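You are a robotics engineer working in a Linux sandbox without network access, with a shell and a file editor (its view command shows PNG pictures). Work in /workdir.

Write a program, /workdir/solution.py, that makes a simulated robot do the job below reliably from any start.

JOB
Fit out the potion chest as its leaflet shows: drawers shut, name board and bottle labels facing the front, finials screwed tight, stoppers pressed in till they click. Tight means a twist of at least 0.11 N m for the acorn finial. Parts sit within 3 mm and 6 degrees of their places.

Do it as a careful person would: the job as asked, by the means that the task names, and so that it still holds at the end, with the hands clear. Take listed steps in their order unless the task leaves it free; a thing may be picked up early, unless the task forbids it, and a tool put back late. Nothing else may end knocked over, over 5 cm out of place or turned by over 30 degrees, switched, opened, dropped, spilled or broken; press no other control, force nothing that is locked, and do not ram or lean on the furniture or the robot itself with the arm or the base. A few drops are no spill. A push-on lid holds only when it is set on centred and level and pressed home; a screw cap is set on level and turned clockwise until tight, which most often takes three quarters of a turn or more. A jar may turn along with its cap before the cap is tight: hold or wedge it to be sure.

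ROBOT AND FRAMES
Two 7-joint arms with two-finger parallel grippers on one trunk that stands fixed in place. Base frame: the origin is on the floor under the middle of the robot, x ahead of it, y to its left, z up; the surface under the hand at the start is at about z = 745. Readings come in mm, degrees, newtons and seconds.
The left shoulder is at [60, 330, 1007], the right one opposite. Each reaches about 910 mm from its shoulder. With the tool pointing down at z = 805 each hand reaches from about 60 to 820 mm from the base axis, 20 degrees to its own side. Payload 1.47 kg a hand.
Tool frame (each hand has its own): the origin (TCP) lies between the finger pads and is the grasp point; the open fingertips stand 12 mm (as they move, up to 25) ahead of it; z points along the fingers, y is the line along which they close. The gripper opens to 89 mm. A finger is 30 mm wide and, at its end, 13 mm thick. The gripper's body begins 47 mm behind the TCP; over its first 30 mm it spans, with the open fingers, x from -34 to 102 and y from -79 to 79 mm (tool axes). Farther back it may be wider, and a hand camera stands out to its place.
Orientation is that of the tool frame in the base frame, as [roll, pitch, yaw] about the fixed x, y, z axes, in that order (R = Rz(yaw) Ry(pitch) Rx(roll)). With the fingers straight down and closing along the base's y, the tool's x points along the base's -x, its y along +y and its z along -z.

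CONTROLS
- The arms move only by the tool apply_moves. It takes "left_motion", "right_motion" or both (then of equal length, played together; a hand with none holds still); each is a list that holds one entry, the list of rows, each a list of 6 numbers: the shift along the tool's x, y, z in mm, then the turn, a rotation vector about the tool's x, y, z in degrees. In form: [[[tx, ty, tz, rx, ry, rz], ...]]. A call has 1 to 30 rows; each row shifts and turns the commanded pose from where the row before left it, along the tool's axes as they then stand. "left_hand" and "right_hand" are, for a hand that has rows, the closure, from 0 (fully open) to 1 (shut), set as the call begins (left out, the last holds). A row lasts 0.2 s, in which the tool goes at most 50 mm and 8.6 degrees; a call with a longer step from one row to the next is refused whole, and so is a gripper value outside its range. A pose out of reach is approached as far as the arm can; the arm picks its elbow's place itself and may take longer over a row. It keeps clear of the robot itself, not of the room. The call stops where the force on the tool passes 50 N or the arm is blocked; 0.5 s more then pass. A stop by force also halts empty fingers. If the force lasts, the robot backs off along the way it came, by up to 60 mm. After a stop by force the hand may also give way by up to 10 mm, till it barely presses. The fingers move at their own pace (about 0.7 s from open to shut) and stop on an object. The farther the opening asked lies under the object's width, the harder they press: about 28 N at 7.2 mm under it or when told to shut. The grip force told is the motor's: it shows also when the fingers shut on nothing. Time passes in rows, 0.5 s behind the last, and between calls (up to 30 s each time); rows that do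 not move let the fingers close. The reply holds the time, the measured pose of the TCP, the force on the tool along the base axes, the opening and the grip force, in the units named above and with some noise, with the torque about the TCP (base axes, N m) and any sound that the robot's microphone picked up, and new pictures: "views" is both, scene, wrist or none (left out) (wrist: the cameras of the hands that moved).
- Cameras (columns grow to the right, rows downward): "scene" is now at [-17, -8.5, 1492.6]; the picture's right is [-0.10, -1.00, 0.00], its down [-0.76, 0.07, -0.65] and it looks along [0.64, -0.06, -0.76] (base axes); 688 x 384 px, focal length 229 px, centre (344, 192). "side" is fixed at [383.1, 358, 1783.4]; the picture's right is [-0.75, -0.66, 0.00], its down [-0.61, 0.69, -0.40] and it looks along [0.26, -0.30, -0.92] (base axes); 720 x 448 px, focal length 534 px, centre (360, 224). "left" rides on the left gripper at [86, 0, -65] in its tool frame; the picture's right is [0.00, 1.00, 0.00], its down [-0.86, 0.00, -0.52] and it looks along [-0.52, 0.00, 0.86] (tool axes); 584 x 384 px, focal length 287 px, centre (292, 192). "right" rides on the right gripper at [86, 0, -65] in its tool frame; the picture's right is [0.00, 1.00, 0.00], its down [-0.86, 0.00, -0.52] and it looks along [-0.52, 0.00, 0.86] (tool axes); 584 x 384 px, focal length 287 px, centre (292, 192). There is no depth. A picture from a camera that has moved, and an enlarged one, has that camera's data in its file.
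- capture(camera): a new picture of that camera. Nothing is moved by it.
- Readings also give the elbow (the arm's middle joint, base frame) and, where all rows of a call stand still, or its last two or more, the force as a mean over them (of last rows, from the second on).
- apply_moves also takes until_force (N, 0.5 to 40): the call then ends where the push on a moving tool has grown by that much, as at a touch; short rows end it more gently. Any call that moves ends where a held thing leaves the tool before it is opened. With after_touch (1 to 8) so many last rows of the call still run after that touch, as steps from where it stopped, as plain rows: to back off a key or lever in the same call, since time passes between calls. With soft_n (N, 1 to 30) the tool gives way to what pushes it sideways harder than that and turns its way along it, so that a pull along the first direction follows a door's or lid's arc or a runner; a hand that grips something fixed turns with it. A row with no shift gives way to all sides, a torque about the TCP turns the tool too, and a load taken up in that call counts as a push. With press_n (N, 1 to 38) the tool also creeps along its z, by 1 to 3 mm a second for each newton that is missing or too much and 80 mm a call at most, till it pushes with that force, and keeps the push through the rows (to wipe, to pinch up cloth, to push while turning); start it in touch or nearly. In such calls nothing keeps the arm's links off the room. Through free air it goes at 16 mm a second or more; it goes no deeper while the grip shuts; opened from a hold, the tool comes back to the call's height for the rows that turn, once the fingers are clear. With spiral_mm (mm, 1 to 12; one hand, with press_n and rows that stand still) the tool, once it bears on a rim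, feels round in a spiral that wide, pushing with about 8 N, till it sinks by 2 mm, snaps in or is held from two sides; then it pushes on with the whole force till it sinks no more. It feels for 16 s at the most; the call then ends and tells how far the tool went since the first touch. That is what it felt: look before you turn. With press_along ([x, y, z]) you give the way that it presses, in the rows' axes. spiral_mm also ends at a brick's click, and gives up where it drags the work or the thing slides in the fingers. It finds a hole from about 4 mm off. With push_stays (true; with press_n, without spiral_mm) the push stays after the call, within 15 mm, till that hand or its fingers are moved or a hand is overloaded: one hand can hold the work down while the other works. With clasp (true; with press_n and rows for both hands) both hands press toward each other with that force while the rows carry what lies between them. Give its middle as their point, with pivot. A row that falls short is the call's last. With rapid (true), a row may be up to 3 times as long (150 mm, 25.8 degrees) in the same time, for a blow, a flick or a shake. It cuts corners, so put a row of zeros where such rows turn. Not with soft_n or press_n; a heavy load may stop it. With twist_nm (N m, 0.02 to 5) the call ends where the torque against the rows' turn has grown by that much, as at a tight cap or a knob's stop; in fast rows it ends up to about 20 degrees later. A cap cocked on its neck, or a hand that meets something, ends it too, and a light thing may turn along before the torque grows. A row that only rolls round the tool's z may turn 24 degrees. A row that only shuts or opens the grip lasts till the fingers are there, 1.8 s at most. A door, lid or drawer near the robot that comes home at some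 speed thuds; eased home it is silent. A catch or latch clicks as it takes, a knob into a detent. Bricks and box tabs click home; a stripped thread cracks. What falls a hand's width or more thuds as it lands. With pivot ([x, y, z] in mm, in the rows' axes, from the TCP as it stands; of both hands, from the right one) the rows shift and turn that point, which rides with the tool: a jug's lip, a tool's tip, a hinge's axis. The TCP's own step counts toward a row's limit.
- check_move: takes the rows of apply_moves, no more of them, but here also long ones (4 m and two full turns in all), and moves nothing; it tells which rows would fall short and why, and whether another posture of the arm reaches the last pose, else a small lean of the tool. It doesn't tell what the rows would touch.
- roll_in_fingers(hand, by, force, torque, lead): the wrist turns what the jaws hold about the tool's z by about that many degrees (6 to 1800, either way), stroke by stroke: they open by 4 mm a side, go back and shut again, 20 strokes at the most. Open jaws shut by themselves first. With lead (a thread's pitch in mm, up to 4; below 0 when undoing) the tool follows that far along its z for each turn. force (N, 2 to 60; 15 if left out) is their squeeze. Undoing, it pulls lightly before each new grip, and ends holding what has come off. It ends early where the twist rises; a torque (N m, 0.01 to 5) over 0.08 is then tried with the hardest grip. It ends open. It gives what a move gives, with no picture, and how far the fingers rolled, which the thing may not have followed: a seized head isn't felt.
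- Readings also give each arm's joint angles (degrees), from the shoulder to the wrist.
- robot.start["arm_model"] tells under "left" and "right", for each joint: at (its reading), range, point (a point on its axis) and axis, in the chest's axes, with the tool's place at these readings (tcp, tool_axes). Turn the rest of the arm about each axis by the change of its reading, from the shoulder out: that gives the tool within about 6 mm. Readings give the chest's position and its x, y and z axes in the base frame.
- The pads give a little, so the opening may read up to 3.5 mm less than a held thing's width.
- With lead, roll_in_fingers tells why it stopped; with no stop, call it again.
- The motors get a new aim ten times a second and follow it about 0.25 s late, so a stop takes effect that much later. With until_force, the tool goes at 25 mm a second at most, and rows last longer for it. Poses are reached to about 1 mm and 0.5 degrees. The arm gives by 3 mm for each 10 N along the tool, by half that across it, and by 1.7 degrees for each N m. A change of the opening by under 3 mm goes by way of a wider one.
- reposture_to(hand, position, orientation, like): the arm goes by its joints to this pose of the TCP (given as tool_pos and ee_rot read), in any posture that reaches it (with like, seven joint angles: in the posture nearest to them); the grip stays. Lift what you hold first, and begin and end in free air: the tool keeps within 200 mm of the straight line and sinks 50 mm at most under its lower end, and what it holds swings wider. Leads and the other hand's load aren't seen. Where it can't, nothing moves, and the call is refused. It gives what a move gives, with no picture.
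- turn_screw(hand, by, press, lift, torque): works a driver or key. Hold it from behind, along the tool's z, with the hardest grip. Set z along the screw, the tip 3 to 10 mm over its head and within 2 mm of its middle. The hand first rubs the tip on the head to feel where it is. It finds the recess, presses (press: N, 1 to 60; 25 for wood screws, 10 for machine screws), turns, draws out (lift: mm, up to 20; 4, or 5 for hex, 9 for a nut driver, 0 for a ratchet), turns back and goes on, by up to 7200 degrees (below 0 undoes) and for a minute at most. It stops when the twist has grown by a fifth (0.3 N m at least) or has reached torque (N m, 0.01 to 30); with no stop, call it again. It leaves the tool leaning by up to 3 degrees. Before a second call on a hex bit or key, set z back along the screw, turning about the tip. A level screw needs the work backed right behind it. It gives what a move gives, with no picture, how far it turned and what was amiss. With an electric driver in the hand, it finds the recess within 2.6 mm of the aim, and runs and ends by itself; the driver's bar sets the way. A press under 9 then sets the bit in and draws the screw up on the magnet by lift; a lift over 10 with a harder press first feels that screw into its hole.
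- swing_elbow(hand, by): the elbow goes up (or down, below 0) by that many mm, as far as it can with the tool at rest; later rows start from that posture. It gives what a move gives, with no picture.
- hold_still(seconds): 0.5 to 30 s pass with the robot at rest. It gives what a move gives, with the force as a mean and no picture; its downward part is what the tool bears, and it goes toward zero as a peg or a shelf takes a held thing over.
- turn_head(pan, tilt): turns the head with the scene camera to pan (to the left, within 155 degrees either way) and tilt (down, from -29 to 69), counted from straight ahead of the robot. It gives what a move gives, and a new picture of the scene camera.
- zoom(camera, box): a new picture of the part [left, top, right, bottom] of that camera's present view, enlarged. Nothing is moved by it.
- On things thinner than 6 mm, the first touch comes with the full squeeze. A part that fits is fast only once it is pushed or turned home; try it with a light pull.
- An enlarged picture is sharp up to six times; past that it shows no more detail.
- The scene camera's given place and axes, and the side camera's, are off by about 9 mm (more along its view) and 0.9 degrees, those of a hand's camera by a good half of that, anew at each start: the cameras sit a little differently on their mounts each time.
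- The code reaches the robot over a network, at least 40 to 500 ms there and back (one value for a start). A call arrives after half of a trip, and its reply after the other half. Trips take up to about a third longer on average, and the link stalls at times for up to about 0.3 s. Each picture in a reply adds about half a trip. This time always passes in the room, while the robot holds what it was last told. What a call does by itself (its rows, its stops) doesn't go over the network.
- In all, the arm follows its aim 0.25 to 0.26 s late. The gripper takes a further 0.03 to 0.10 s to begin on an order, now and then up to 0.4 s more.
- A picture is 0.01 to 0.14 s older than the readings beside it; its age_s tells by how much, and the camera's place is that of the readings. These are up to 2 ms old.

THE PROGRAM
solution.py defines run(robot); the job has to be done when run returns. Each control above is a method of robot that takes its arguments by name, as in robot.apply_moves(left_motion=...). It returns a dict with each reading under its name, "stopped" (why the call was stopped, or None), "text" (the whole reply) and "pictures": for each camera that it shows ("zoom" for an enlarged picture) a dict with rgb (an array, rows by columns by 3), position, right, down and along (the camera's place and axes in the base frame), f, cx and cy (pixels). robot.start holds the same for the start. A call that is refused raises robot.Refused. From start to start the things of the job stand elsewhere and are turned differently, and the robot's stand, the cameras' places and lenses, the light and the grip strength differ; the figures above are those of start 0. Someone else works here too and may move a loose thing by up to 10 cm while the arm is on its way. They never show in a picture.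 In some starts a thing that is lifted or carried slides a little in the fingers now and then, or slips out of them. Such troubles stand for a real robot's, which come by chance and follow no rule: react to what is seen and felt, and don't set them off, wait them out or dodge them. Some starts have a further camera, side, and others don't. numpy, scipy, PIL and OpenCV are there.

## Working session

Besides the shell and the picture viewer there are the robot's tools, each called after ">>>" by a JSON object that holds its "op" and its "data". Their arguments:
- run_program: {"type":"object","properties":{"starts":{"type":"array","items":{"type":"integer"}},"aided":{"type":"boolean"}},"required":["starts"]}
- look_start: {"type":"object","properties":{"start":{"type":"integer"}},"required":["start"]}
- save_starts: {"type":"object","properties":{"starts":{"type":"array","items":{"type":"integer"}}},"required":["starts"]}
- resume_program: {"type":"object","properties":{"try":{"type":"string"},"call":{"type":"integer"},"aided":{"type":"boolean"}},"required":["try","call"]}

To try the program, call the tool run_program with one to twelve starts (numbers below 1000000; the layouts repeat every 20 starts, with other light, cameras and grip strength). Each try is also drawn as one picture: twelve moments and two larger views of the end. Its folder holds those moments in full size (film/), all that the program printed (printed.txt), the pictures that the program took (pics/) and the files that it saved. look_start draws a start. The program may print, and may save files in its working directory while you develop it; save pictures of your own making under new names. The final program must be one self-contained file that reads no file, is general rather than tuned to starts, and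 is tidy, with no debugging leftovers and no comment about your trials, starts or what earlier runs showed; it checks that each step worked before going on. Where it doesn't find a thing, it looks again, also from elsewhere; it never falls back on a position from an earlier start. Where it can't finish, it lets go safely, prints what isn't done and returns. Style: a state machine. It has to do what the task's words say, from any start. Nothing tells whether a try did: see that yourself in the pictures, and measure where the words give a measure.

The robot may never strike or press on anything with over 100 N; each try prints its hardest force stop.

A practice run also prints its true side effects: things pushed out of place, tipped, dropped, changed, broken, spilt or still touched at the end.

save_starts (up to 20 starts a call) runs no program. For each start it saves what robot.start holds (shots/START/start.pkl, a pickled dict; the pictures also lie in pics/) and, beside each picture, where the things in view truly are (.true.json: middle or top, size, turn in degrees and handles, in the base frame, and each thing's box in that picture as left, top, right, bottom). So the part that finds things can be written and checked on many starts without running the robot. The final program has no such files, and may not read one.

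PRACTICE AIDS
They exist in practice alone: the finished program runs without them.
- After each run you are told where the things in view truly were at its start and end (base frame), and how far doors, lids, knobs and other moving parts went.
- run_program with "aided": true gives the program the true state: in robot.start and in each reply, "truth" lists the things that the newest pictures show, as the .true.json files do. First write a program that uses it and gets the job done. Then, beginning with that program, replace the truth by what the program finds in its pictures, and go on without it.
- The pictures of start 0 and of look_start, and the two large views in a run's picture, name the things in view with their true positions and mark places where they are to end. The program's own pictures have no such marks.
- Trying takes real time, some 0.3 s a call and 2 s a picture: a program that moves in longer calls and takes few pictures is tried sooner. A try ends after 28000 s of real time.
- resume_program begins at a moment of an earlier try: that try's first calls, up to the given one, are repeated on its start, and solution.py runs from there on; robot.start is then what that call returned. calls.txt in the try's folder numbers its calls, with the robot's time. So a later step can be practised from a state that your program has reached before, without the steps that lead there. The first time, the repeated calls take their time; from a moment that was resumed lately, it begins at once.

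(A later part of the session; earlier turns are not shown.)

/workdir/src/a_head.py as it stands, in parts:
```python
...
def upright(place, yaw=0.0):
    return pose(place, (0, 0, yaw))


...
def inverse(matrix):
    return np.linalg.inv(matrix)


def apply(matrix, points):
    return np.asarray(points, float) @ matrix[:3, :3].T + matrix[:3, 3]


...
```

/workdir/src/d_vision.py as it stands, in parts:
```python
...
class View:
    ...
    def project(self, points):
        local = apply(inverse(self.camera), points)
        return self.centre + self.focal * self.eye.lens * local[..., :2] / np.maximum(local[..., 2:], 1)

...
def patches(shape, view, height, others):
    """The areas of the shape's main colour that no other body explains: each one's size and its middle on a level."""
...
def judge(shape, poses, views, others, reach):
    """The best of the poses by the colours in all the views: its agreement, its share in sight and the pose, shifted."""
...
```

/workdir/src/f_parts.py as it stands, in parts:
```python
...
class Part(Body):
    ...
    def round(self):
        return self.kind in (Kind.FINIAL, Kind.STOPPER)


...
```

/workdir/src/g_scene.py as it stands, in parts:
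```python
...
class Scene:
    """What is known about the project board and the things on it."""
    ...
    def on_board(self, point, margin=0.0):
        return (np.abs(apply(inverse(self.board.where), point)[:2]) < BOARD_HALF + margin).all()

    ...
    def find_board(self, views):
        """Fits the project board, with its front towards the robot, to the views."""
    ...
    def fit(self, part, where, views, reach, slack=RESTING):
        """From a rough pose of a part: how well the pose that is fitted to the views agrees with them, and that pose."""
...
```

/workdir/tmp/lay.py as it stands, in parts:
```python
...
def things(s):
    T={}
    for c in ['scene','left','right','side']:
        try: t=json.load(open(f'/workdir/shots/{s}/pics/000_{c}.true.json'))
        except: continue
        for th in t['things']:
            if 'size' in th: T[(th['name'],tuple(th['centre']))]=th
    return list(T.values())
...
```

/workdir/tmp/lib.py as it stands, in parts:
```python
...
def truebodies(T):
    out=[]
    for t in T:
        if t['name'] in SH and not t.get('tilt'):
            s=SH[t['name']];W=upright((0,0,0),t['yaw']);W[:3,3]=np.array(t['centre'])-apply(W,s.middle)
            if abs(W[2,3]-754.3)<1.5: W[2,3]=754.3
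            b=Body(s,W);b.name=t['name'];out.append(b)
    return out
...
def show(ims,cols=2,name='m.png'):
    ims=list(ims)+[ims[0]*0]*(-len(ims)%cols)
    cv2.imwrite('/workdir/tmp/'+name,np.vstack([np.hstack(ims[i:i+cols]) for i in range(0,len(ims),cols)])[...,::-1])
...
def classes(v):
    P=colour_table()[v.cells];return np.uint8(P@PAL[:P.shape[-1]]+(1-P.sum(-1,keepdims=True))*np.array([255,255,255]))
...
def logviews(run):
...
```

```bash
cd /workdir; cat src/f_parts.py src/g_scene.py src/h_paths.py
```

```text
# --------------------------------------------------------------------- parts

class Kind(Enum):
    CHEST = auto()
    DRAWER = auto()
    NAME_BOARD = auto()
    FINIAL = auto()
    BOTTLE = auto()
    STOPPER = auto()


@dataclass(eq=False)
class Grasp:
    """A way to hold a part: the tool's pose in the part's axes, and the width between the pads."""
    tool: np.ndarray
    width: float


@dataclass(eq=False, kw_only=True)
class Part(Body):
    """A loose thing, with its place in the chest (seat) and the ways to hold it, the best first.

    Its outline, without label or knob, repeats with each turn by period about its z.
    """
    name: str
    kind: Kind
    grasps: list
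    period: int = 360
    seat: np.ndarray = None
    seen: bool = False
    in_chest: np.ndarray = None
    done: bool = False
    tries: int = 0

    @property
    def round(self):
        return self.kind in (Kind.FINIAL, Kind.STOPPER)


def pinches(point, width, bite, yaws, leans=(0,)):
    """Grasps of a point of a part, with the fingertips reaching past it by bite."""
    back = pose((0, 0, bite - fingertip_reach(width)))
    return [Grasp(pointing_down(point, yaw, lean) @ back, width) for lean in leans for yaw in yaws]


def chest_part():
    grasps = [grasp for yaws, width in (((0, 180), 17.9), ((-90, 90), 21.0)) for x in (POST_X, -POST_X)
              for grasp in pinches((x, POST_Y, 146), width, 10, yaws)]
    return Part(chest_shape(), name="chest", kind=Kind.CHEST, grasps=grasps)


def kit_parts():
    """The parts in the order in which the leaflet fits them."""
    parts = [Part(drawer_shape(colour), name=f"{colour} drawer", kind=Kind.DRAWER, period=180,
                  grasps=pinches((0, -30, 25), 55.7, 10.5, [-90]),
                  seat=pose((bay * BAY_PITCH, BAY_FRONT + DRAWER_HALF[1], BAY_FLOOR)))
             for bay, colour in enumerate(("pink", "cream", "blue"), -1)]
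    grasps = [grasp for lean in (0, 15, -15) for x, z in ((0, 43), (35, 41), (-35, 41), (55, 38), (-55, 38))
              for grasp in pinches((x, 0, z), 4.9, 10, (0, 180), [lean])]
    parts.append(Part(name_board_shape(), name="name board", kind=Kind.NAME_BOARD, period=180, grasps=grasps,
                      seat=pose((0, POST_Y, SLOT_FLOOR))))
    parts += [Part(finial_shape(), name=f"{name} finial", kind=Kind.FINIAL, seat=pose((x, POST_Y, POST_TOP)),
                   grasps=pinches((0, 0, 11), 26, 4.5, [-90])) for name, x in (("left", -STUD_X), ("right", STUD_X))]
    parts += [Part(bottle_shape(colour), name=f"{colour} bottle", kind=Kind.BOTTLE, period=period,
                   grasps=pinches((0, 0, 66), 19.6, 10, (-90, -80, -100, -70, -110), (0, 12)),
                   seat=pose((x, SOCKET_Y, SOCKET_FLOOR)))
              for (colour, (_, _, x)), period in zip(BOTTLES.items(), (90, 15, 60, 180))]
    parts += [Part(stopper_shape(), name=f"{colour} bottle's stopper", kind=Kind.STOPPER,
                   grasps=pinches((0, 0, 18), 21, 5.5, [-90]),
                   seat=pose((x, SOCKET_Y, SOCKET_FLOOR + BOTTLE_HEIGHT - PLUG_LENGTH)))
              for colour, (_, _, x) in BOTTLES.items()]
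    return parts


# --------------------------------------------------------------------- scene

TABLE_GUESS = 745.0
LIKELY, SURE = 0.8, 1.1
FREE_HEIGHT = (20, 20, 20, 0.05, 0.05, 20)


def gap(frame, boxes, points, most=40.0):
    """The least distance from boxes, given in a frame, to any of the points."""
    local = apply(inverse(frame), points)
    low, high = boxes[:, ::2], boxes[:, 1::2]
    near = local[((local > low.min(0) - most) & (local < high.max(0) + most)).all(1), None]
    return np.linalg.norm(np.maximum(np.maximum(low - near, near - high), 0), axis=2).min(initial=most)


def lowest(frame, boxes):
    """The height of the lowest corner of boxes that are given in a frame."""
    heights = boxes.reshape(-1, 3, 2) * frame[2, :3, None]
    return frame[2, 3] + heights.min(2).sum(1).min()


def bounds(shape):
    return np.c_[shape.low, shape.high].reshape(1, 6)


class Scene:
    """What is known about the project board and the things on it."""

    def __init__(self):
        self.board = Body(board_shape(), pose((0, 0, TABLE_GUESS + BOARD_THICKNESS)))
        self.fixtures = [Body(shape) for shape in fixture_shapes()]
        self.chest, self.parts = chest_part(), kit_parts()

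    @property
    def level(self):
        return self.board.where[2, 3]

    def things(self, *but):
        """The loose things whose places are known."""
        return [part for part in [self.chest] + self.parts if part.seen and part not in but]

    def missing(self):
        return [part for part in [self.chest] + self.parts if not part.seen]

    def obstacles(self, *but):
        clouds = [apply(self.board.where, fixture.shape.cloud) for fixture in self.fixtures if fixture not in but]
        return np.vstack(clouds + [apply(part.where, part.shape.cloud) for part in self.things(*but)])

    def on_board(self, point, margin=0.0):
        return (np.abs(apply(inverse(self.board.where), point)[:2]) < BOARD_HALF + margin).all()

    def resting(self, shape, point, rest=np.eye(4)):
        """The pose in which a shape, turned as rest, lies on the board with its middle over a point."""
        place = np.r_[point[:2] - apply(rest, shape.middle)[:2], self.level - apply(rest, shape.corners)[:, 2].min()]
        return pose(place) @ rest

    def find_board(self, views):
        """Fits the project board, with its front towards the robot, to the views."""
        shape, best = self.board.shape, (0.3, 0, None)
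        for view in views:
            for _, point in patches(shape, view, self.level, ()):
                guess = pose(point)
                for reach in (200, 100, 50):
                    poses = [upright(guess[:3, 3], yaw) for yaw in range(-150, -29, 4)]
                    result = judge(shape, poses, views, (), reach)
                    guess = result[2]
                best = max(best, result, key=lambda entry: entry[0])
        if best[2] is None:
            return False
        board = Body(shape, best[2])
        for reach in (40, 15):
            share = refine([board], views, reach=reach)[0]
        self.board = board if share > 0.1 else self.board
        return share > 0.1

    def fit(self, part, where, views, reach, slack=RESTING):
        """From a rough pose of a part: how well the pose that is fitted to the views agrees with them, and that pose."""
        body, others = Body(part.shape, where), self.things(part)
        views = [view for view in views if view.shows(view.project(body.middle), -10)]
        if not views:
            return 0.0, where
        refine([body], views, others, slack, reach=reach, passes=3)
        turns = [0] if part.round else range(0, 360, part.period)
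        agreement, _, body.where = judge(part.shape, [body.where @ upright((0, 0, 0), turn) for turn in turns],
                                         views, others, 0)
        return agreement + refine([body], views, others, slack, reach=3, passes=3)[0], body.where

    def find(self, part, views):
        """Seeks a part, anywhere on or beside the board, in the views."""
        others, shape = self.things(part), part.shape
        leads = [(abs(np.log(size / 1.2)) - np.log(view.scale(point)), point, view) for view in views
                 for size, point in patches(shape, view, self.level + shape.middle[2], others) if self.on_board(point, 60)]
        yaws = [0] if part.round else range(0, part.period, 12)
        best, tried = (0.0, None), []
        for _, point, view in sorted(leads, key=lambda lead: lead[0]):
            if best[0] > SURE or len(tried) == 8:
                break
            if sum(length(point - earlier) < 0.7 * shape.radius for earlier in tried) > 1:
                continue
            tried.append(point)
            for reach in (0.8, 0.2):
                poses = [self.resting(shape, point, upright((0, 0, 0), yaw)) for yaw in yaws]
                agreement, _, where = judge(shape, poses, [view], others, reach * shape.radius)
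                point = apply(where, shape.middle)
            if agreement > 0.15 and all(length(point - other.middle) > 15 for other in others):
                best = max(best, self.fit(part, where, views, 2 + shape.radius / 8), key=lambda entry: entry[0])
        part.seen = best[0] > LIKELY
        if part.seen:
            part.where = best[1]
        return best[0]

    def calibrate(self, hand, views):
        """Finds how a camera sits on its hand from views of the things from all sides; gives the board's height."""
        for reach in (18, 6, 2):
            things = [part for part in self.things() if part.kind is not Kind.STOPPER]
            refine(things, views, slack=FREE_HEIGHT, reach=reach, eye=hand.eye, passes=5 if reach > 10 else 3)
            level = np.median([part.where[2, 3] for part in things])
            if reach == 6:
                self.board.where[2, 3] = level
                for part in [self.chest] + self.parts:
                    t=time.time()
                    q = -1
                    if part.seen:
                        part.where[2, 3] = level
                        q, part.where = self.fit(part, part.where, views, 4)
                    q2 = self.find(part, views) if q < SURE else 0
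                    print(f"{part.name[:8]} {q:.2f} {q2:.2f} {time.time()-t:.1f}",end=' | ')
        return level


# --------------------------------------------------------------------- paths

def clearance(scene, tool, opening, points, load=None, hold=None):
    """The room that the gripper, and what it holds, has to the points and to the board."""
    pieces = [(tool, gripper_boxes(opening))] + ([(tool @ hold, bounds(load.shape))] if load else [])
    return min(min(gap(frame, boxes, points), lowest(frame, boxes) - scene.level) for frame, boxes in pieces)


def lifted(hand, tool, height):
    """The pose raised to a height and drawn in towards the shoulder as far as the arm needs, with its posture."""
    tool = raised(tool, max(height - tool[2, 3], 0))
    inwards = unit((hand.shoulder - tool[:3, 3]) * (1, 1, 0))
    for distance in range(0, 120, 15):
        drawn = nudged(tool, distance * inwards)
        joints = hand.posture(drawn)
        if joints is not None:
            return drawn, joints
    return None


def travel(scene, hand, goal, margin=15.0):
    """Takes the hand to a pose in free air, by the lowest way on which it clears everything."""
    final = hand.posture(goal)
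    if final is None:
        raise Trouble(f"the {hand.side} hand cannot reach its place")
    points = scene.obstacles(hand.load)

    def room(joints):
        return clearance(scene, hand.chain(joints)[0], hand.opening, points, hand.load, hand.hold)

    def clear(first, last):
        """Whether a leg keeps the margin, or near a tight end as much room as that end has."""
        count = int(np.abs((last - first) * (6, 6, 4, 4, 3, 3, 1)).max() / 8) + 2
        start, end = (hand.chain(joints)[0][:3, 3] for joints in (hand.joints, final))
        for joints in np.linspace(first, last, count)[1:-1]:
            place = hand.chain(joints)[0][:3, 3]
            allowed = [least - 2 + 0.1 * length(place - point) for least, point in zip(ends, (start, end))]
            if room(joints) < min(margin, *allowed):
                return False
        return True

    ends = room(hand.joints), room(final)
    for height in np.arange(min(hand.tool[2, 3], goal[2, 3]), scene.level + 420, 20):
        stops = [lifted(hand, tool, height) for tool in (hand.tool, goal) if tool[2, 3] < height - 5]
        if any(stop is None for stop in stops):
            continue
        stops.append((goal, final))
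        postures = [hand.joints] + [joints for _, joints in stops]
        if all(clear(first, last) for first, last in zip(postures, postures[1:])):
            for tool, joints in stops:
                if abs(joints[0] - hand.joints[0]) > 55:
                    halfway = (joints + hand.joints) / 2
                    hand.reposture(hand.chain(halfway)[0], halfway)
                hand.reposture(tool, joints)
            return
    raise Trouble(f"there is no clear way for the {hand.side} hand")


def parking(hand):
    """Where an idle hand waits, beside its own shoulder."""
    return pointing_down(hand.shoulder + (270, -160 * hand.sign, 90), 100 * hand.sign)


def vantage(scene, hand, point, wrist, lean, distance):
    """A pose, clear of everything, from which the hand's camera looks at a point; wrist is its last joint's angle."""
    points = scene.obstacles(hand.load)
    turn = pointing_down((0, 0, 0), hand.bearing(point) - hand.sign * wrist, lean)
    for farther in range(0, 200, 25):
        tool = pose(point - apply(turn @ hand.camera, (0, 0, distance + farther))) @ turn
        if hand.posture(tool) is not None and clearance(scene, tool, hand.opening, points) > 35:
            return tool
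    return None
```

```bash
cd /workdir; cat tmp/exp.py tmp/lib.py tmp/t7b.py tmp/dev.py tmp/lay.py; ls tmp runs
```

```text
TOUR = ((-150, 25, 230), (-150, -10, 320), (-75, 0, 210), (0, 0, 260), (75, 20, 230), (150, 0, 210))
def dev_main(robot):
    scene = Scene(); hands = [Hand(robot, s) for s in ('left', 'right')]
    views = []
    for h in hands:
        T = pointing_down((320, -180 * h.sign, 1140), 180); h.reposture(T, h.posture(T)); views.append(h.look())
    print('board', scene.find_board(views), scene.board.where[:3, 3], yaw_of(scene.board.where))
    for p in scene.missing():
        sc = scene.find(p, views); print(p.name, round(sc, 2), p.seen and (p.middle, round(yaw_of(p.where))))
    if not scene.chest.seen: return
    for h, o in (hands[::-1], hands):
        travel(scene, o, parking(o))
        c = apply(scene.board.where, (-60 + 70 * h.sign, 0, 25)); V = []
        for wrist, lean, d in TOUR:
            T = vantage(scene, h, c, wrist, lean, d)
            print(h.side, wrist, None if T is None else T[:3, 3])
            if T is not None: travel(scene, h, T); V.append(h.look())
import glob,pickle,json,sys,os,time
for _f in sorted(glob.glob('/workdir/src/[a-y]_*.py')): exec(compile(open(_f).read(),_f,'exec'),globals())
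np.set_printoptions(precision=2,suppress=True,linewidth=200)
sys.path.insert(0,'/workdir/tmp')
CAM=np.eye(4);CAM[:3,:3]=np.array([[0,1,0],[-.8555,0,-.5177],[-.5177,0,.8555]]).T;CAM[:3,3]=(86,0,-65)
SH={'potion chest':chest_shape(),'potions name board':name_board_shape(),'acorn finial':finial_shape(),'cork stopper':stopper_shape()}
for c in('pink','cream','blue'): SH[c+' chest drawer']=drawer_shape(c)
for c in BOTTLES: SH[c+' potion bottle']=bottle_shape(c)
def mkview(p,eye,w=89):
    v=View(p,eye);v.tool=v.nominal@inverse(CAM);v.blinds=[Body(finger_shape(round(w)),v.tool)];return v
def truebodies(T):
    out=[]
    for t in T:
        if t['name'] in SH and not t.get('tilt'):
            s=SH[t['name']];W=upright((0,0,0),t['yaw']);W[:3,3]=np.array(t['centre'])-apply(W,s.middle)
            if abs(W[2,3]-754.3)<1.5: W[2,3]=754.3
            b=Body(s,W);b.name=t['name'];out.append(b)
    return out
def overlay(v,bodies,others=(),k=2):
    im=cv2.resize(np.uint8(np.clip(v.image,0,255)),None,fx=k,fy=k,interpolation=cv2.INTER_CUBIC)
    for b in bodies:
        P,n,f,w=match_edges(b,v,[o for o in (*bodies,*others) if o is not b],2)
        U=v.project(apply(b.where,P))
        for u,e,ww in zip(U,np.abs(((U-f)*n).sum(1)),w):
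            cv2.circle(im,(int(u[0]*k),int(u[1]*k)),1 if k>1 else 0,(0,255,0) if e<.9 and ww>.05 else (255,0,0),-1)
    return im
def show(ims,cols=2,name='m.png'):
    ims=list(ims)+[ims[0]*0]*(-len(ims)%cols)
    cv2.imwrite('/workdir/tmp/'+name,np.vstack([np.hstack(ims[i:i+cols]) for i in range(0,len(ims),cols)])[...,::-1])
PAL=np.array([(200,170,110),(150,150,160),(0,0,0),(130,85,40),(40,130,40),(255,255,210),(255,150,190),(40,90,255),(255,220,0),(150,0,220),(0,220,220),(255,120,0),(220,0,0),(90,30,30)])
def classes(v):
    P=colour_table()[v.cells];return np.uint8(P@PAL[:P.shape[-1]]+(1-P.sum(-1,keepdims=True))*np.array([255,255,255]))
class Refused(Exception): pass
def logviews(run):
    "views of a logged run in order: (call number, side, view); hands"
    start,log=pickle.load(open(f'/workdir/runs/{run}/log.pkl','rb'))
    class R: pass
    R.start=start;H={k:Hand(R,k) for k in('left','right')};V=[]
    for i,(n,kw,r) in enumerate(log):
        if isinstance(r,str): continue
        if n=='capture' and kw['camera'] in H: v=H[kw['camera']].view(r);v.side=kw['camera'];v.call=i+1;v.truth=r.get('truth');v.opening=H[v.side].opening;V.append(v)
        elif 'left_tool_pos' in r: [h.read(r) for h in H.values()]
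    return H,V
def errors(sc,T):
    E=[]
    for p in sc.things():
        b=min(T,key=lambda t:length(t['centre']-p.middle));E.append([*(p.middle-b['centre']),0 if p.round else wrap(yaw_of(p.where)-b['yaw'])])
    return np.array(E)
from lib import *
from lay import things
for s in sys.argv[1:]:
    H,V=logviews('011_start'+s);sc=Scene();T=things(int(s));t=time.time();sc.find_board(V[:2]);print('board',time.time()-t)
    for v in V[1::-1]:
        print([(p.name[:8],round(float(sc.find(p,[v])),2)) for p in sc.missing()],time.time()-t)
    for side in('right','left'):
        t=time.time();vs=[v for v in V if v.side==side];eye=H[side].eye
        lev=sc.calibrate(H[side],vs);E=errors(sc,T)
        print('\n',s,side,eye.mount[:3,3],rotation_of(eye.mount),round(eye.lens,4),round(lev,2),round(time.time()-t,1),[p.name for p in sc.missing()]);print('    med',np.median(E[:11],0),'yaw',E[:11,3].round(),'xy',np.hypot(*(E-np.median(E,0))[:,:2].T).round(1))
        if s in('13','0'):
          for v in vs:
            v.eye=Eye(eye.mount.copy(),eye.lens,eye.gain);B=[Body(p.shape,p.where) for p in sc.things()[:11]];c0=v.camera
            refine(B,[v],slack=(1e-3,)*6,reach=2,eye=v.eye,passes=2);P=apply(c0,(0,0,200));print('      ',apply(v.camera,(0,0,200*v.eye.lens/eye.lens))-P,difference(c0,v.camera)[1]);v.eye=eye


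# ======== dev wrapper ========
import pickle, time, traceback
np.set_printoptions(precision=2, suppress=True, linewidth=200)
class Rec:
    def __init__(s, robot):
        s._r = robot; s.Refused = robot.Refused; s.start = robot.start; s.log = []; s.n = 0; s.t = 0; s.truth = {}
    def __getattr__(s, name):
        f = getattr(s._r, name)
        def call(**kw):
            s.n += 1
            try: r = f(**kw)
            except s.Refused as e:
                s.log.append((name, kw, str(e))); print('   REFUSED', name, e); raise
            s.log.append((name, kw, r)); s.t = r.get('time', s.t)
            return r
        return call
def run(robot):
    rec = Rec(robot); t0 = time.time()
    try: dev_main(rec)
    except BaseException: traceback.print_exc(file=__import__('sys').stdout)
    pickle.dump((rec.start, rec.log), open('log.pkl', 'wb'))
    print('real', time.time() - t0, 'cpu', time.process_time(), 'sim', rec.t, 'calls', rec.n)
import json,glob,numpy as np,pickle
def things(s):
    T={}
    for c in ['scene','left','right','side']:
        try: t=json.load(open(f'/workdir/shots/{s}/pics/000_{c}.true.json'))
        except: continue
        for th in t['things']:
            if 'size' in th: T[(th['name'],tuple(th['centre']))]=th
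    return list(T.values())
if __name__=='__main__':
  for s in range(20):
    T=things(s)
    b=[t for t in T if t['name']=='chest project board']
    st=pickle.load(open(f'/workdir/shots/{s}/start.pkl','rb'))
    if not b: print(s,'noboard',[t['name'] for t in T]); continue
    b=b[0]; a=np.radians(b['yaw']); R=np.array([[np.cos(a),np.sin(a)],[-np.sin(a),np.cos(a)]])
    out=f"{s:2d} board {b['centre']} yaw {b['yaw']} {'side' in st['pictures']} sh {st['chest position']} f {st['pictures']['left']['f']}\n    "
    for t in sorted(T,key=lambda t:t['name']):
        if t is b or t['name']=='cork stopper': continue
        p=R@(np.array(t['centre'][:2])-b['centre'][:2])
        nm=t['name'].split()[0][:4] if t['name']!='potion chest' else 'CHEST'
        out+=f"{nm}({p[0]:.0f},{p[1]:.0f},{(t['yaw']-b['yaw']+180)%360-180:.0f}{',T' if t['tilt'] else ''}) "
    print(out)
runs:
002_start0
003_start0
004_start0
005_start0
006_start3
007_start2
008_start8
009_start8
011_start0
011_start10
011_start13
011_start2
011_start38
011_start7

tmp:
a.txt
arm.py
b.txt
base.py
dev.py
exp.py
eyes.pkl
fitchest.py
fitcol.py
fitparts.py
lay.py
lib.py
m.png
m2.png
mont.py
old_pix.pkl
pfit.py
pix_a.pkl
pix_b.pkl
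r_cf0.png
r_cf1.png
r_ck0.png
r_cp0.png
r_cp2.png
r_cp3.png
r_ct0.png
r_dr1.png
r_fi0.png
r_leafz0.png
r_leafz1.png
r_leafz2.png
r_leafz3.png
r_nb0.png
r_nb1.png
rect.py
scene0.png
scene1.png
sfm.py
side0.png
side1.png
t1.py
t2.py
t3.py
t4.py
t5.py
t6.py
t7.py
t7b.py
t8.py
```

View /workdir/start0/pics/000_side.png

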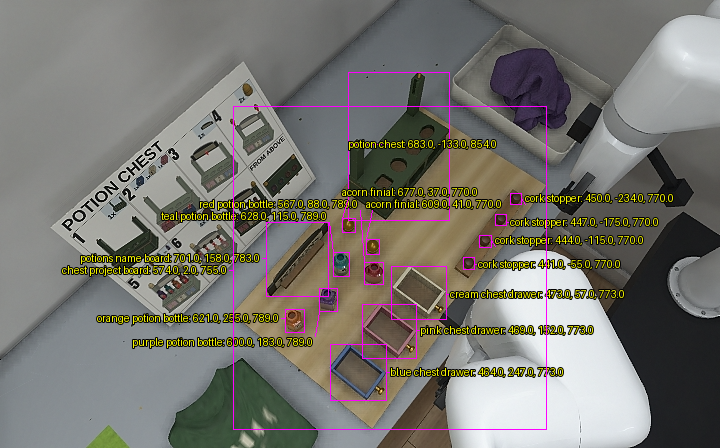

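```bash
cd /workdir/tmp; export OMP_NUM_THREADS=1 OPENBLAS_NUM_THREADS=1; cat > t9.py <<'E'
from lib import *
from lay import things
H,V=logviews('011_start'+sys.argv[1])
print([ (v.side,v.call) for v in V])
show([np.uint8(np.clip(v.image,0,255)) for v in V[:8]][:6],3)
E
python t9.py 2; cat lay.py | head -0; python - <<'E'
import sys; sys.path.insert(0,'/workdir/tmp')
from lay import things
for t in things(2): print(t)
E
```

```text
[('left', 2), ('right', 4), ('right', 8), ('right', 10), ('right', 12), ('right', 14), ('right', 16), ('right', 18), ('left', 23), ('left', 25), ('left', 27), ('left', 29), ('left', 31), ('left', 33)]
{'name': 'potion chest', 'centre': [517.0, -213.0, 854.0], 'size': [220.0, 100.0, 201.0], 'yaw': 116.0, 'tilt': 0, 'foot_top_z': [754.0, 955.0], 'box': [226, 145, 334, 226]}
{'name': 'pink chest drawer', 'centre': [302.0, 90.0, 773.0], 'size': [56.0, 101.0, 38.0], 'yaw': -90.0, 'tilt': 0, 'foot_top_z': [754.0, 792.0], 'box': [416, 190, 449, 224]}
{'name': 'cream chest drawer', 'centre': [302.0, -5.0, 773.0], 'size': [56.0, 101.0, 38.0], 'yaw': -90.0, 'tilt': 0, 'foot_top_z': [754.0, 792.0], 'box': [385, 170, 412, 202]}
{'name': 'blue chest drawer', 'centre': [302.0, 185.0, 773.0], 'size': [56.0, 101.0, 38.0], 'yaw': -90.0, 'tilt': 0, 'foot_top_z': [754.0, 792.0], 'box': [448, 206, 490, 247]}
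{'name': 'potions name board', 'centre': [534.0, 86.0, 783.0], 'size': [179.0, 5.0, 58.0], 'yaw': -90.0, 'tilt': 0, 'foot_top_z': [754.0, 812.0], 'box': [349, 252, 412, 300]}
{'name': 'purple potion bottle', 'centre': [442.0, 123.0, 789.0], 'size': [27.0, 27.0, 70.0], 'yaw': -15.0, 'tilt': 0, 'foot_top_z': [754.0, 824.0], 'box': [407, 245, 425, 262]}
{'name': 'teal potion bottle', 'centre': [459.0, 45.0, 789.0], 'size': [31.0, 31.0, 70.0], 'yaw': -120.0, 'tilt': 0, 'foot_top_z': [754.0, 824.0], 'box': [378, 232, 392, 248]}
{'name': 'orange potion bottle', 'centre': [459.0, 185.0, 789.0], 'size': [34.0, 30.0, 70.0], 'yaw': -105.0, 'tilt': 0, 'foot_top_z': [754.0, 824.0], 'box': [425, 268, 442, 283]}
{'name': 'red potion bottle', 'centre': [394.0, 35.0, 789.0], 'size': [36.0, 24.0, 70.0], 'yaw': -70.0, 'tilt': 0, 'foot_top_z': [754.0, 824.0], 'box': [390, 208, 406, 223]}
{'name': 'acorn finial', 'centre': [429.0, -35.0, 770.0], 'size': [26.0, 26.0, 33.0], 'yaw': 90.0, 'tilt': 0, 'foot_top_z': [754.0, 787.0], 'box': [360, 206, 371, 217]}
{'name': 'acorn finial', 'centre': [504.0, -34.0, 770.0], 'size': [26.0, 26.0, 33.0], 'yaw': 90.0, 'tilt': 0, 'foot_top_z': [754.0, 787.0], 'box': [341, 230, 352, 242]}
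{'name': 'cork stopper', 'centre': [264.0, -115.0, 770.0], 'size': [21.0, 21.0, 27.0], 'yaw': 90.0, 'tilt': 0, 'foot_top_z': [757.0, 783.0], 'box': [375, 136, 384, 145]}
{'name': 'cork stopper', 'centre': [264.0, -175.0, 770.0], 'size': [21.0, 21.0, 27.0], 'yaw': 90.0, 'tilt': 0, 'foot_top_z': [757.0, 783.0], 'box': [356, 122, 364, 132]}
{'name': 'cork stopper', 'centre': [264.0, -235.0, 770.0], 'size': [21.0, 21.0, 27.0], 'yaw': 90.0, 'tilt': 0, 'foot_top_z': [757.0, 783.0], 'box': [337, 108, 345, 118]}
{'name': 'cork stopper', 'centre': [264.0, -295.0, 770.0], 'size': [21.0, 21.0, 27.0], 'yaw': 90.0, 'tilt': 0, 'foot_top_z': [757.0, 783.0]}
{'name': 'chest project board', 'centre': [399.0, -65.0, 755.0], 'size': [620.0, 340.0, 21.0], 'yaw': -90.0, 'tilt': 0, 'foot_top_z': [745.0, 766.0], 'box': [223, 85, 505, 329]}
```

View /workdir/tmp/m.png

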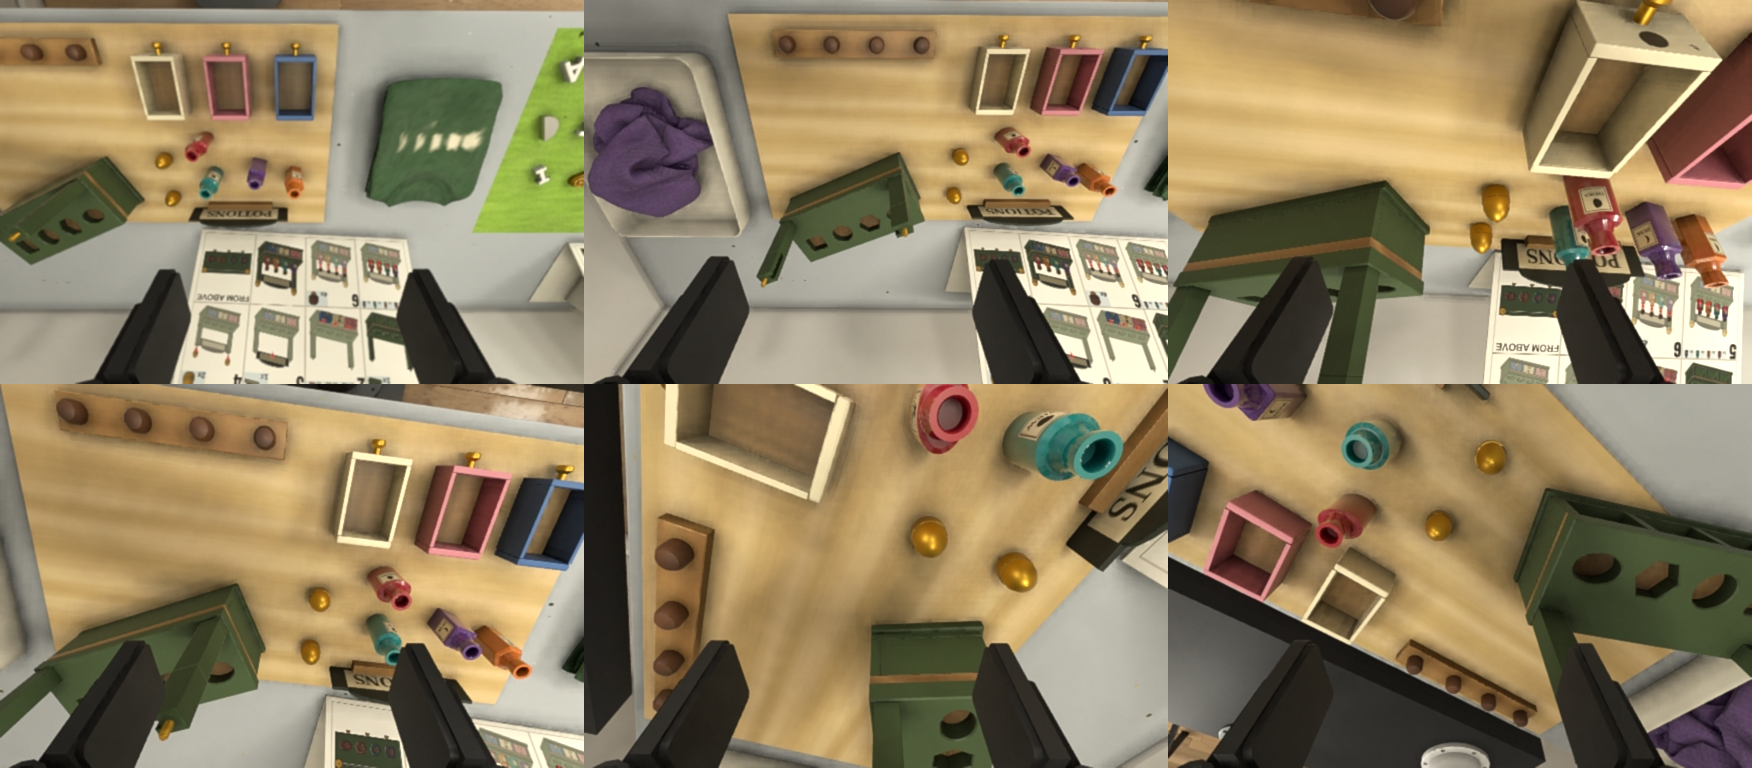

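```bash
cd /workdir/tmp; export OMP_NUM_THREADS=1 OPENBLAS_NUM_THREADS=1; cat > t9.py <<'E'
from lib import *
from lay import things
ims=[]
for s in sys.argv[1:]:
    H,V=logviews('011_start'+s);sc=Scene();T=things(int(s));sc.find_board(V[:2])
    nb=sc.parts[3];tb=[b for b in truebodies(T) if 'name' in b.name][0]
    print(s,tb.middle, apply(inverse(sc.board.where),tb.middle))
    for v in V[:2]:
        print([(round(a,2),p.round()) for a,p in patches(nb.shape,v,sc.level+29,[]) if sc.on_board(p,60)])
        print(judge(nb.shape,[tb.where,tb.where@upright((0,0,0),180)],[v],[],20)[:2], sc.fit(nb,tb.where,[v],10)[0])
        c=v.project(tb.middle).astype(int)
        for im in (np.uint8(np.clip(v.image,0,255)),classes(v)):
            im=np.pad(im,((100,100),(100,100),(0,0)))[c[1]+60:c[1]+140,c[0]+20:c[0]+180]
            ims.append(cv2.resize(im,None,fx=2.5,fy=2.5,interpolation=cv2.INTER_NEAREST))
show(ims,4)
E
python t9.py 2 0 13 7
```

```text
2 [534.   86.  783.2] [-152.33  133.5    28.67]
[(np.float64(0.13), array([218., 117., 783.])), (np.float64(0.19), array([558.,  81., 783.]))]
(np.float64(0.5566604137420654), np.float64(1.0)) 1.0919948279857636
[(np.float64(0.2), array([551., 101., 783.]))]
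(np.float64(0.46239113807678217), np.float64(1.0)) 1.0139832327334193
0 [701.  158.  783.2] [-165.61  123.02   28.98]
[(np.float64(1.44), array([793., -75., 783.])), (np.float64(0.18), array([719., 167., 783.]))]
(np.float64(0.25846919417381287), np.float64(1.0)) 0.9158187760514827
[(np.float64(0.12), array([542., 323., 783.]))]
(np.float64(0.14354190230369568), np.float64(0.15789473056793213)) 0.18588322826794212
13 [598.   50.  783.2] [-149.54  134.49   29.  ]
[(np.float64(0.14), array([ 245., -171.,  783.])), (np.float64(0.18), array([630.,  42., 783.]))]
(np.float64(0.3273550570011139), np.float64(1.0)) 0.9241261753661574
[(np.float64(0.16), array([413., 247., 783.]))]
(np.float64(0.1912146508693695), np.float64(0.8025889992713928)) 0.8181646196805324
7 [611.   29.  783.2] [-147.61  130.64   29.72]
[(np.float64(0.33), array([627.,  22., 782.]))]
(np.float64(0.5302611589431763), np.float64(0.9775640964508057)) 1.1484319178425535
[(np.float64(0.14), array([411., 244., 782.])), (np.float64(0.19), array([628.,   2., 782.]))]
(np.float64(0.4791940152645111), np.float64(0.7649006843566895)) 1.0608565854193341
```

View /workdir/tmp/m.png

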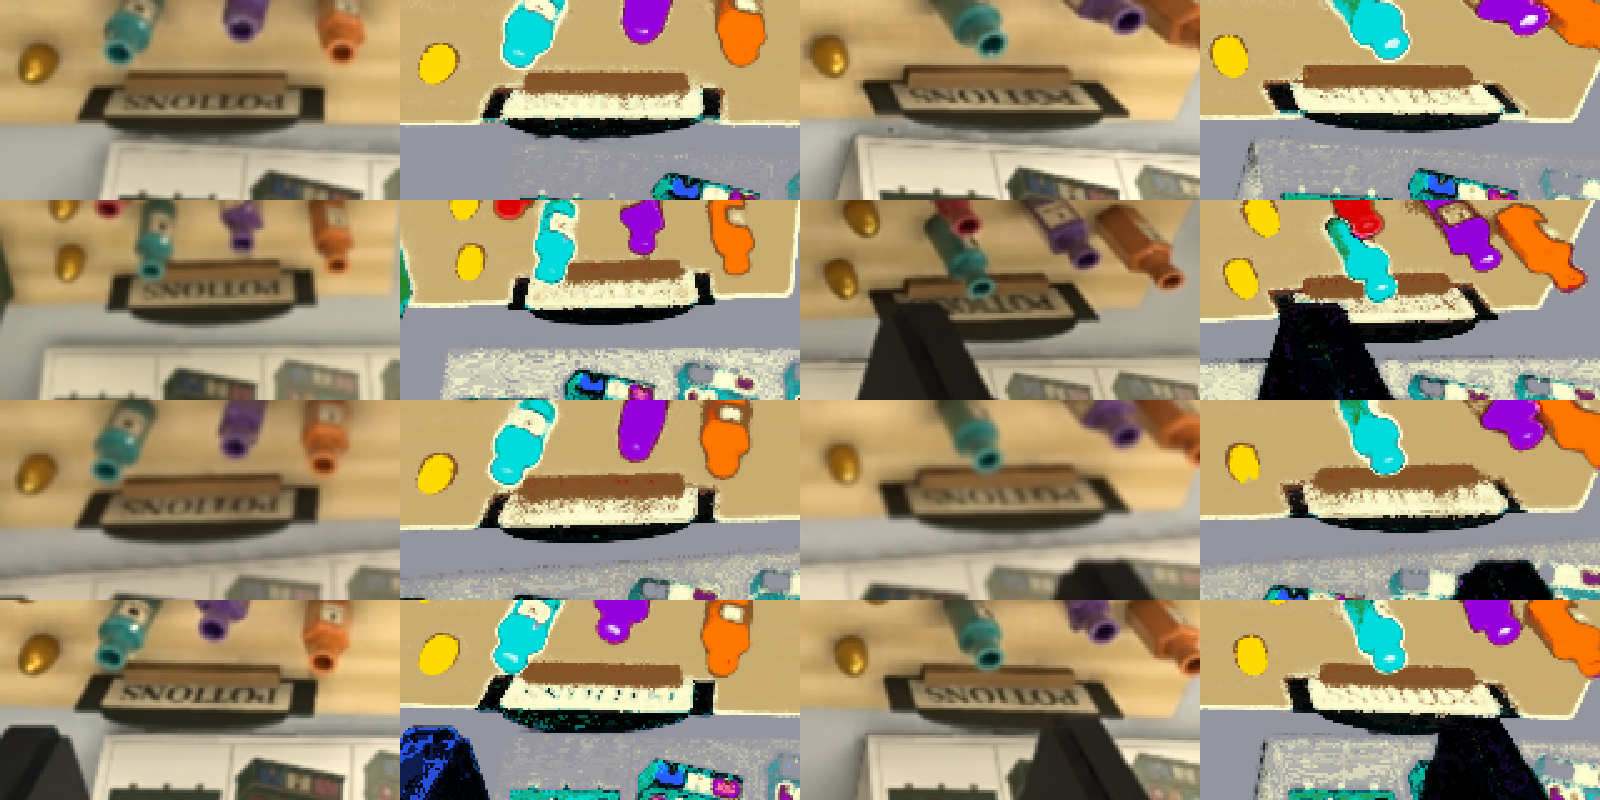

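```bash
cd /workdir/runs; ls 009_start8 007_start2; cut -c1-260 009_start8/printed.txt | head -70; grep -n "roll_in" 009_start8/calls.txt | cut -c1-250
```

```text
007_start2:
a0.pkl
a0.png
calls.txt
film
film.png
pics
printed.txt
solution.py

009_start8:
b0.pkl
b0.png
b1.pkl
b1.png
b2.pkl
b2.png
b3.pkl
b3.png
b4.pkl
b4.png
c0.pkl
c0.png
c1.pkl
c1.png
c2.pkl
c2.png
c2z.pkl
c2z.png
c3.pkl
c3.png
c4.pkl
c4.png
c5.pkl
c5.png
calls.txt
f0.pkl
f0.png
f1.pkl
f1.png
f2.pkl
f2.png
f3.pkl
f3.png
f4.pkl
f4.png
f50.pkl
f50.png
f51.pkl
f51.png
f52.pkl
f52.png
film
film.png
pics
printed.txt
solution.py
  89.0 goto: [ 401.    49.3 1029.8] F[ 0.2 -0.7  0.3] T[0.   0.02 0.03] w88.8  
      like [  48.18    6.07    0.     99.29    0.     74.64 -101.81] got [  44.6    6.1    3.7   99.3   -0.5   74.6 -101.6]
  90.8 goto: [447.3  89.6 895.7] F[0.3 0.5 0.3] T[0.01 0.03 0.02] w88.8  
      like [  47.34   23.04    0.     98.64    0.     58.31 -102.65] got [  43.6   23.1    4.3   98.6   -2.1   58.4 -101.4]
  92.0 move: [447.3  89.6 895.8] F[ 0.2 -0.3  0.1] T[-0.03 -0.02 -0.01] w39.8  
  93.7 move: [446.7  89.8 785.9] F[-0.2  0.5  0.2] T[ 0.01 -0.02  0.01] w39.8  
  95.5 move: [446.7  89.9 785.9] F[ 0.5 -0.2  0.1] T[0.02 0.02 0.03] w23.9  
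  98.4 move: [ 446.4   89.7 1031.5] F[ 0.4 -0.1 -1. ] T[ 0.02 -0.02  0.01] w23.9  
 100.3 move: [ 559.3   16.2 1008.5] F[ 1.  -0.8 -0.1] T[0.05 0.02 0.01] w23.9  
 102.0 fine1: [558.7  17.5 988.7] F[ 1.   0.  -0.4] T[0. 0. 0.] w23.9  
 104.3 move: [558.7  18.  985.4] F[-2.1  1.   1.5] T[0.01 0.   0.  ] w23.9  
 105.5 move: [557.9  18.1 981.9] F[-1.8 -0.3  1. ] T[-0.01 -0.02  0.03] w23.9 stopped in row 3 (right hand): the force on the tool changed by as much as was asked; the commanded pose now lies on the row's line, as far along as the tool got ["stopped in row 3 (
 145.9 roll: [558.2  18.  979.9] F[ 0.6 -0.6 -0.3] T[ 0.01  0.03 -0.03] w37.3  ['fingers rolled: 720.0', 'strokes: 5']
   truth potion chest [([520.0, -80.0, 854.0], -90.0, 0)]
   truth finial [([559.0, 18.0, 965.0], 83.0, 0), ([509.0, 82.0, 770.0], 140.0, 0)]
 196.2 roll: [560.   18.4 978.5] F[-0.4 -0.2 -0.5] T[ 0.05 -0.02  0.  ] w37.3  ['fingers rolled: 720.0', 'strokes: 6']
   truth potion chest [([521.0, -79.0, 854.0], -90.0, 0)]
   truth finial [([560.0, 18.0, 963.0], 82.0, 0), ([509.0, 82.0, 770.0], 140.0, 0)]
 253.9 roll: [560.4  19.1 977.3] F[-0.3 -0.2 -0.7] T[-0.02 -0.01 -0.01] w37.3 the twist at the wrist rose to the torque asked for ['fingers rolled: 695.0', 'strokes: 7', 'stopped: the twist at the wrist rose to the torque asked for']
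   truth potion chest [([522.0, -79.0, 854.0], -90.0, 0)]
   truth finial [([560.0, 18.0, 961.0], 88.0, 0), ([509.0, 82.0, 770.0], 140.0, 0)]
 255.4 move: [560.4  19.1 977.3] F[ 0.3  0.4 -0.1] T[ 0.01  0.03 -0.04] w40.3  
 256.5 move: [ 560.3   19.1 1029.8] F[-0.3 -1.  -0.5] T[-0.01  0.    0.  ] w40.3  
 259.6 goto: [ 399.7   49.5 1029.7] F[-0.7  0.4 -0.8] T[ 0.    0.03 -0.02] w40.3  
      like [  48.18    6.07    0.     99.29    0.     74.64 -101.81] got [  39.7    6.     9.    99.5   -1.1   74.5 -100.9]
 260.8 goto: [509.8  82.2 895.5] F[ 0.2 -0.1  0. ] T[-0.01  0.02  0.  ] w40.3  
      like [  42.54   30.55    0.     87.14    0.     62.3  -107.45] got [  41.9   30.8    0.8   86.7   -0.3   62.6 -107.6]
 261.6 move: [509.5  81.6 894.7] F[ 0.  -0.7 -0.4] T[0.   0.01 0.03] w40.3  
 263.1 move: [509.6  82.2 785.5] F[-0.4  0.4  0. ] T[ 0.    0.01 -0.05] w40.3  
 264.7 move: [509.2  81.8 785.1] F[-0.5  0.2 -0.6] T[-0.02  0.    0.  ] w25.5  
 267.7 move: [ 508.7   81.5 1029.4] F[ 0.9  0.5 -0.8] T[ 0.   -0.02 -0.04] w25.5  
 270.2 move: [ 559.5 -177.9 1008.9] F[-0.9  1.1 -0.6] T[-0.06 -0.01 -0.01] w25.5  
 272.5 fine2: [ 559.4 -177.4  988.4] F[-1.   0.1 -0.3] T[ 0.02  0.01 -0.04] w25.5  
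 274.1 move: [ 558.9 -177.2  984.6] F[1.2 0.1 1.3] T[-0.01 -0.02 -0.02] w25.5  
 275.2 move: [ 559.4 -177.   981.3] F[ 2.3  0.5 -0.2] T[-0.01 -0.04  0.01] w25.5 stopped in row 3 (right hand): the force on the tool changed by as much as was asked; the commanded pose now lies on the row's line, as far along as the tool got ["stopped in row 
 315.4 roll: [ 560.5 -177.4  979. ] F[0.1 0.9 0.5] T[0.   0.01 0.  ] w38.3  ['fingers rolled: 720.0', 'strokes: 5']
   truth potion chest [([522.0, -80.0, 854.0], -90.0, 0)]
   truth finial [([560.0, 18.0, 961.0], 88.0, 0), ([560.0, -177.0, 965.0], 136.0, 0)]
 364.8 roll: [ 560.5 -177.   976.6] F[-0.7  0.4 -0.5] T[ 0.   -0.01 -0.01] w38.3  ['fingers rolled: 720.0', 'strokes: 6']
   truth potion chest [([522.0, -80.0, 854.0], -90.0, 0)]
   truth finial [([559.0, 17.0, 961.0], 89.0, 0), ([561.0, -178.0, 963.0], 127.0, 0)]
 421.7 roll: [ 561.4 -176.6  974.4] F[ 0.1 -0.2 -0.2] T[ 0.05  0.02 -0.01] w37.4 the twist at the wrist rose to the torque asked for ['fingers rolled: 688.0', 'strokes: 7', 'stopped: the twist at the wrist rose to the torque asked for']
   truth potion chest [([522.0, -81.0, 854.0], -90.0, 0)]
   truth finial [([559.0, 17.0, 961.0], 89.0, 0), ([560.0, -178.0, 961.0], 143.0, 0)]
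 423.3 move: [ 561.3 -176.6  974.4] F[ 0.4  0.3 -0.5] T[-0.04 -0.01  0.  ] w40.5  
 424.4 move: [ 560.8 -176.2 1030.2] F[-0.1 -0.2  0.4] T[-0.03  0.   -0.01] w40.5  
 427.2 goto: [405.9 172.1 950.2] F[ 0.1 -0.5  0.2] T[-0.02 -0.03  0.01] w40.5  
      like [55.43 28.34  0.   81.47  0.   70.19 95.44] got [54.4 28.3  1.5 81.5 -1.  70.2 95.9]
 428.2 move: [405.8 171.9 950. ] F[-0.2  0.1  0.2] T[0.   0.02 0.02] w50.5  
 430.0 move: [406.1 172.3 815.3] F[-0.9  0.1  0.3] T[-0.03  0.02 -0.01] w50.5  
 431.7 move: [406.1 171.9 814.6] F[0.9 0.4 0.6] T[ 0.   -0.01  0.01] w36.2  
 433.5 move: [405.1 171.2 903.9] F[-0.6  0.  -0.1] T[0.02 0.   0.01] w36.2  
 439.0 goto: [400.5  -0.5 929.3] F[ 0.1 -0.9 -1. ] T[ 0.   -0.02  0.  ] w36.2  
      like [  44.15    3.01    0.    119.72    0.01   57.26 -135.84] got [  38.1    2.9    6.1  120.    -0.4   57.  -135.4]
 440.9 move: [ 465.6 -155.9  922.3] F[-0.1 -0.1 -0.7] T[ 0.   -0.02  0.01] w36.2  
 442.6 move: [ 506.  -155.3  913.2] F[ 0.6  0.9 -0.8] T[-0.03  0.03 -0.01] w36.2  
 444.1 fine1: [ 507.  -155.1  893.7] F[ 0.2 -0.1 -0.6] T[-0.01  0.01  0.  ] w36.2  
 445.4 move: [ 506.8 -154.6  891.1] F[-0.4  0.5 -0.2] T[-0.06 -0.03 -0.01] w36.2 stopped in row 3 (right hand): the force on the tool changed by as much as was asked; the commanded pose now lies on the row's line, as far along as the tool got ["stopped in row 
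 446.6 move: [ 507.8 -154.5  890.6] F[0.3 0.4 0.1] T[-0.06  0.    0.03] w36.2 stopped in row 3 (right hand): the force on the tool changed by as much as was asked; the commanded pose now lies on the row's line, as far along as the tool got ["stopped in row 3 (
 447.7 move: [ 507.8 -154.4  890.5] F[0.  0.3 1.5] T[-0.03  0.    0.02] w36.2 stopped in row 3 (right hand): the force on the tool changed by as much as was asked; the commanded pose now lies on the row's line, as far along as the tool got ["stopped in row 3 (
 448.8 move: [ 507.7 -154.4  890.5] F[-0.5 -0.6  0.1] T[-0.04 -0.05  0.  ] w36.2 stopped in row 2 (right hand): the force on the tool changed by as much as was asked; the commanded pose now lies on the row's line, as far along as the tool got ["stopped in row 
 450.1 move: [ 507.7 -154.4  890.5] F[-0.2 -0.7  0.6] T[ 0.   -0.01  0.  ] w44.8  
 451.1 move: [ 507.4 -155.5  949.5] F[-0.2  0.1 -0.2] T[ 0.03 -0.04 -0.01] w44.8  
   truth potion chest [([522.0, -81.0, 854.0], -90.0, 0)]
   truth red [([508.0, -155.0, 853.0], -91.0, 0)]
 453.5 goto: [282.6 -49.8 892.9] F[0.  0.1 0.4] T[0.02 0.   0.02] w44.8  
      like [  51.6   -15.82    0.    146.32    0.01   49.49 -128.39] got [  50.7  -15.9    0.8  146.4    0.2   49.3 -128.5]
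 454.5 move: [282.6 -49.8 892.9] F[ 0.  -0.1  0. ] T[0.01 0.01 0.01] w39.7  
 456.1 move: [282.6 -50.7 794. ] F[ 0.4 -0.5 -0.6] T[ 0.01 -0.03  0.02] w39.7  
 457.6 move: [282.5 -50.8 793.9] F[ 0.5 -0.6 -0.1] T[0.01 0.01 0.  ] w21.1  
97:97 145.9 s roll_in_fingers
101:101 196.2 s roll_in_fingers
105:105 253.9 s roll_in_fingers
128:128 315.4 s roll_in_fingers
132:132 364.8 s roll_in_fingers
136:136 421.7 s roll_in_fingers
```

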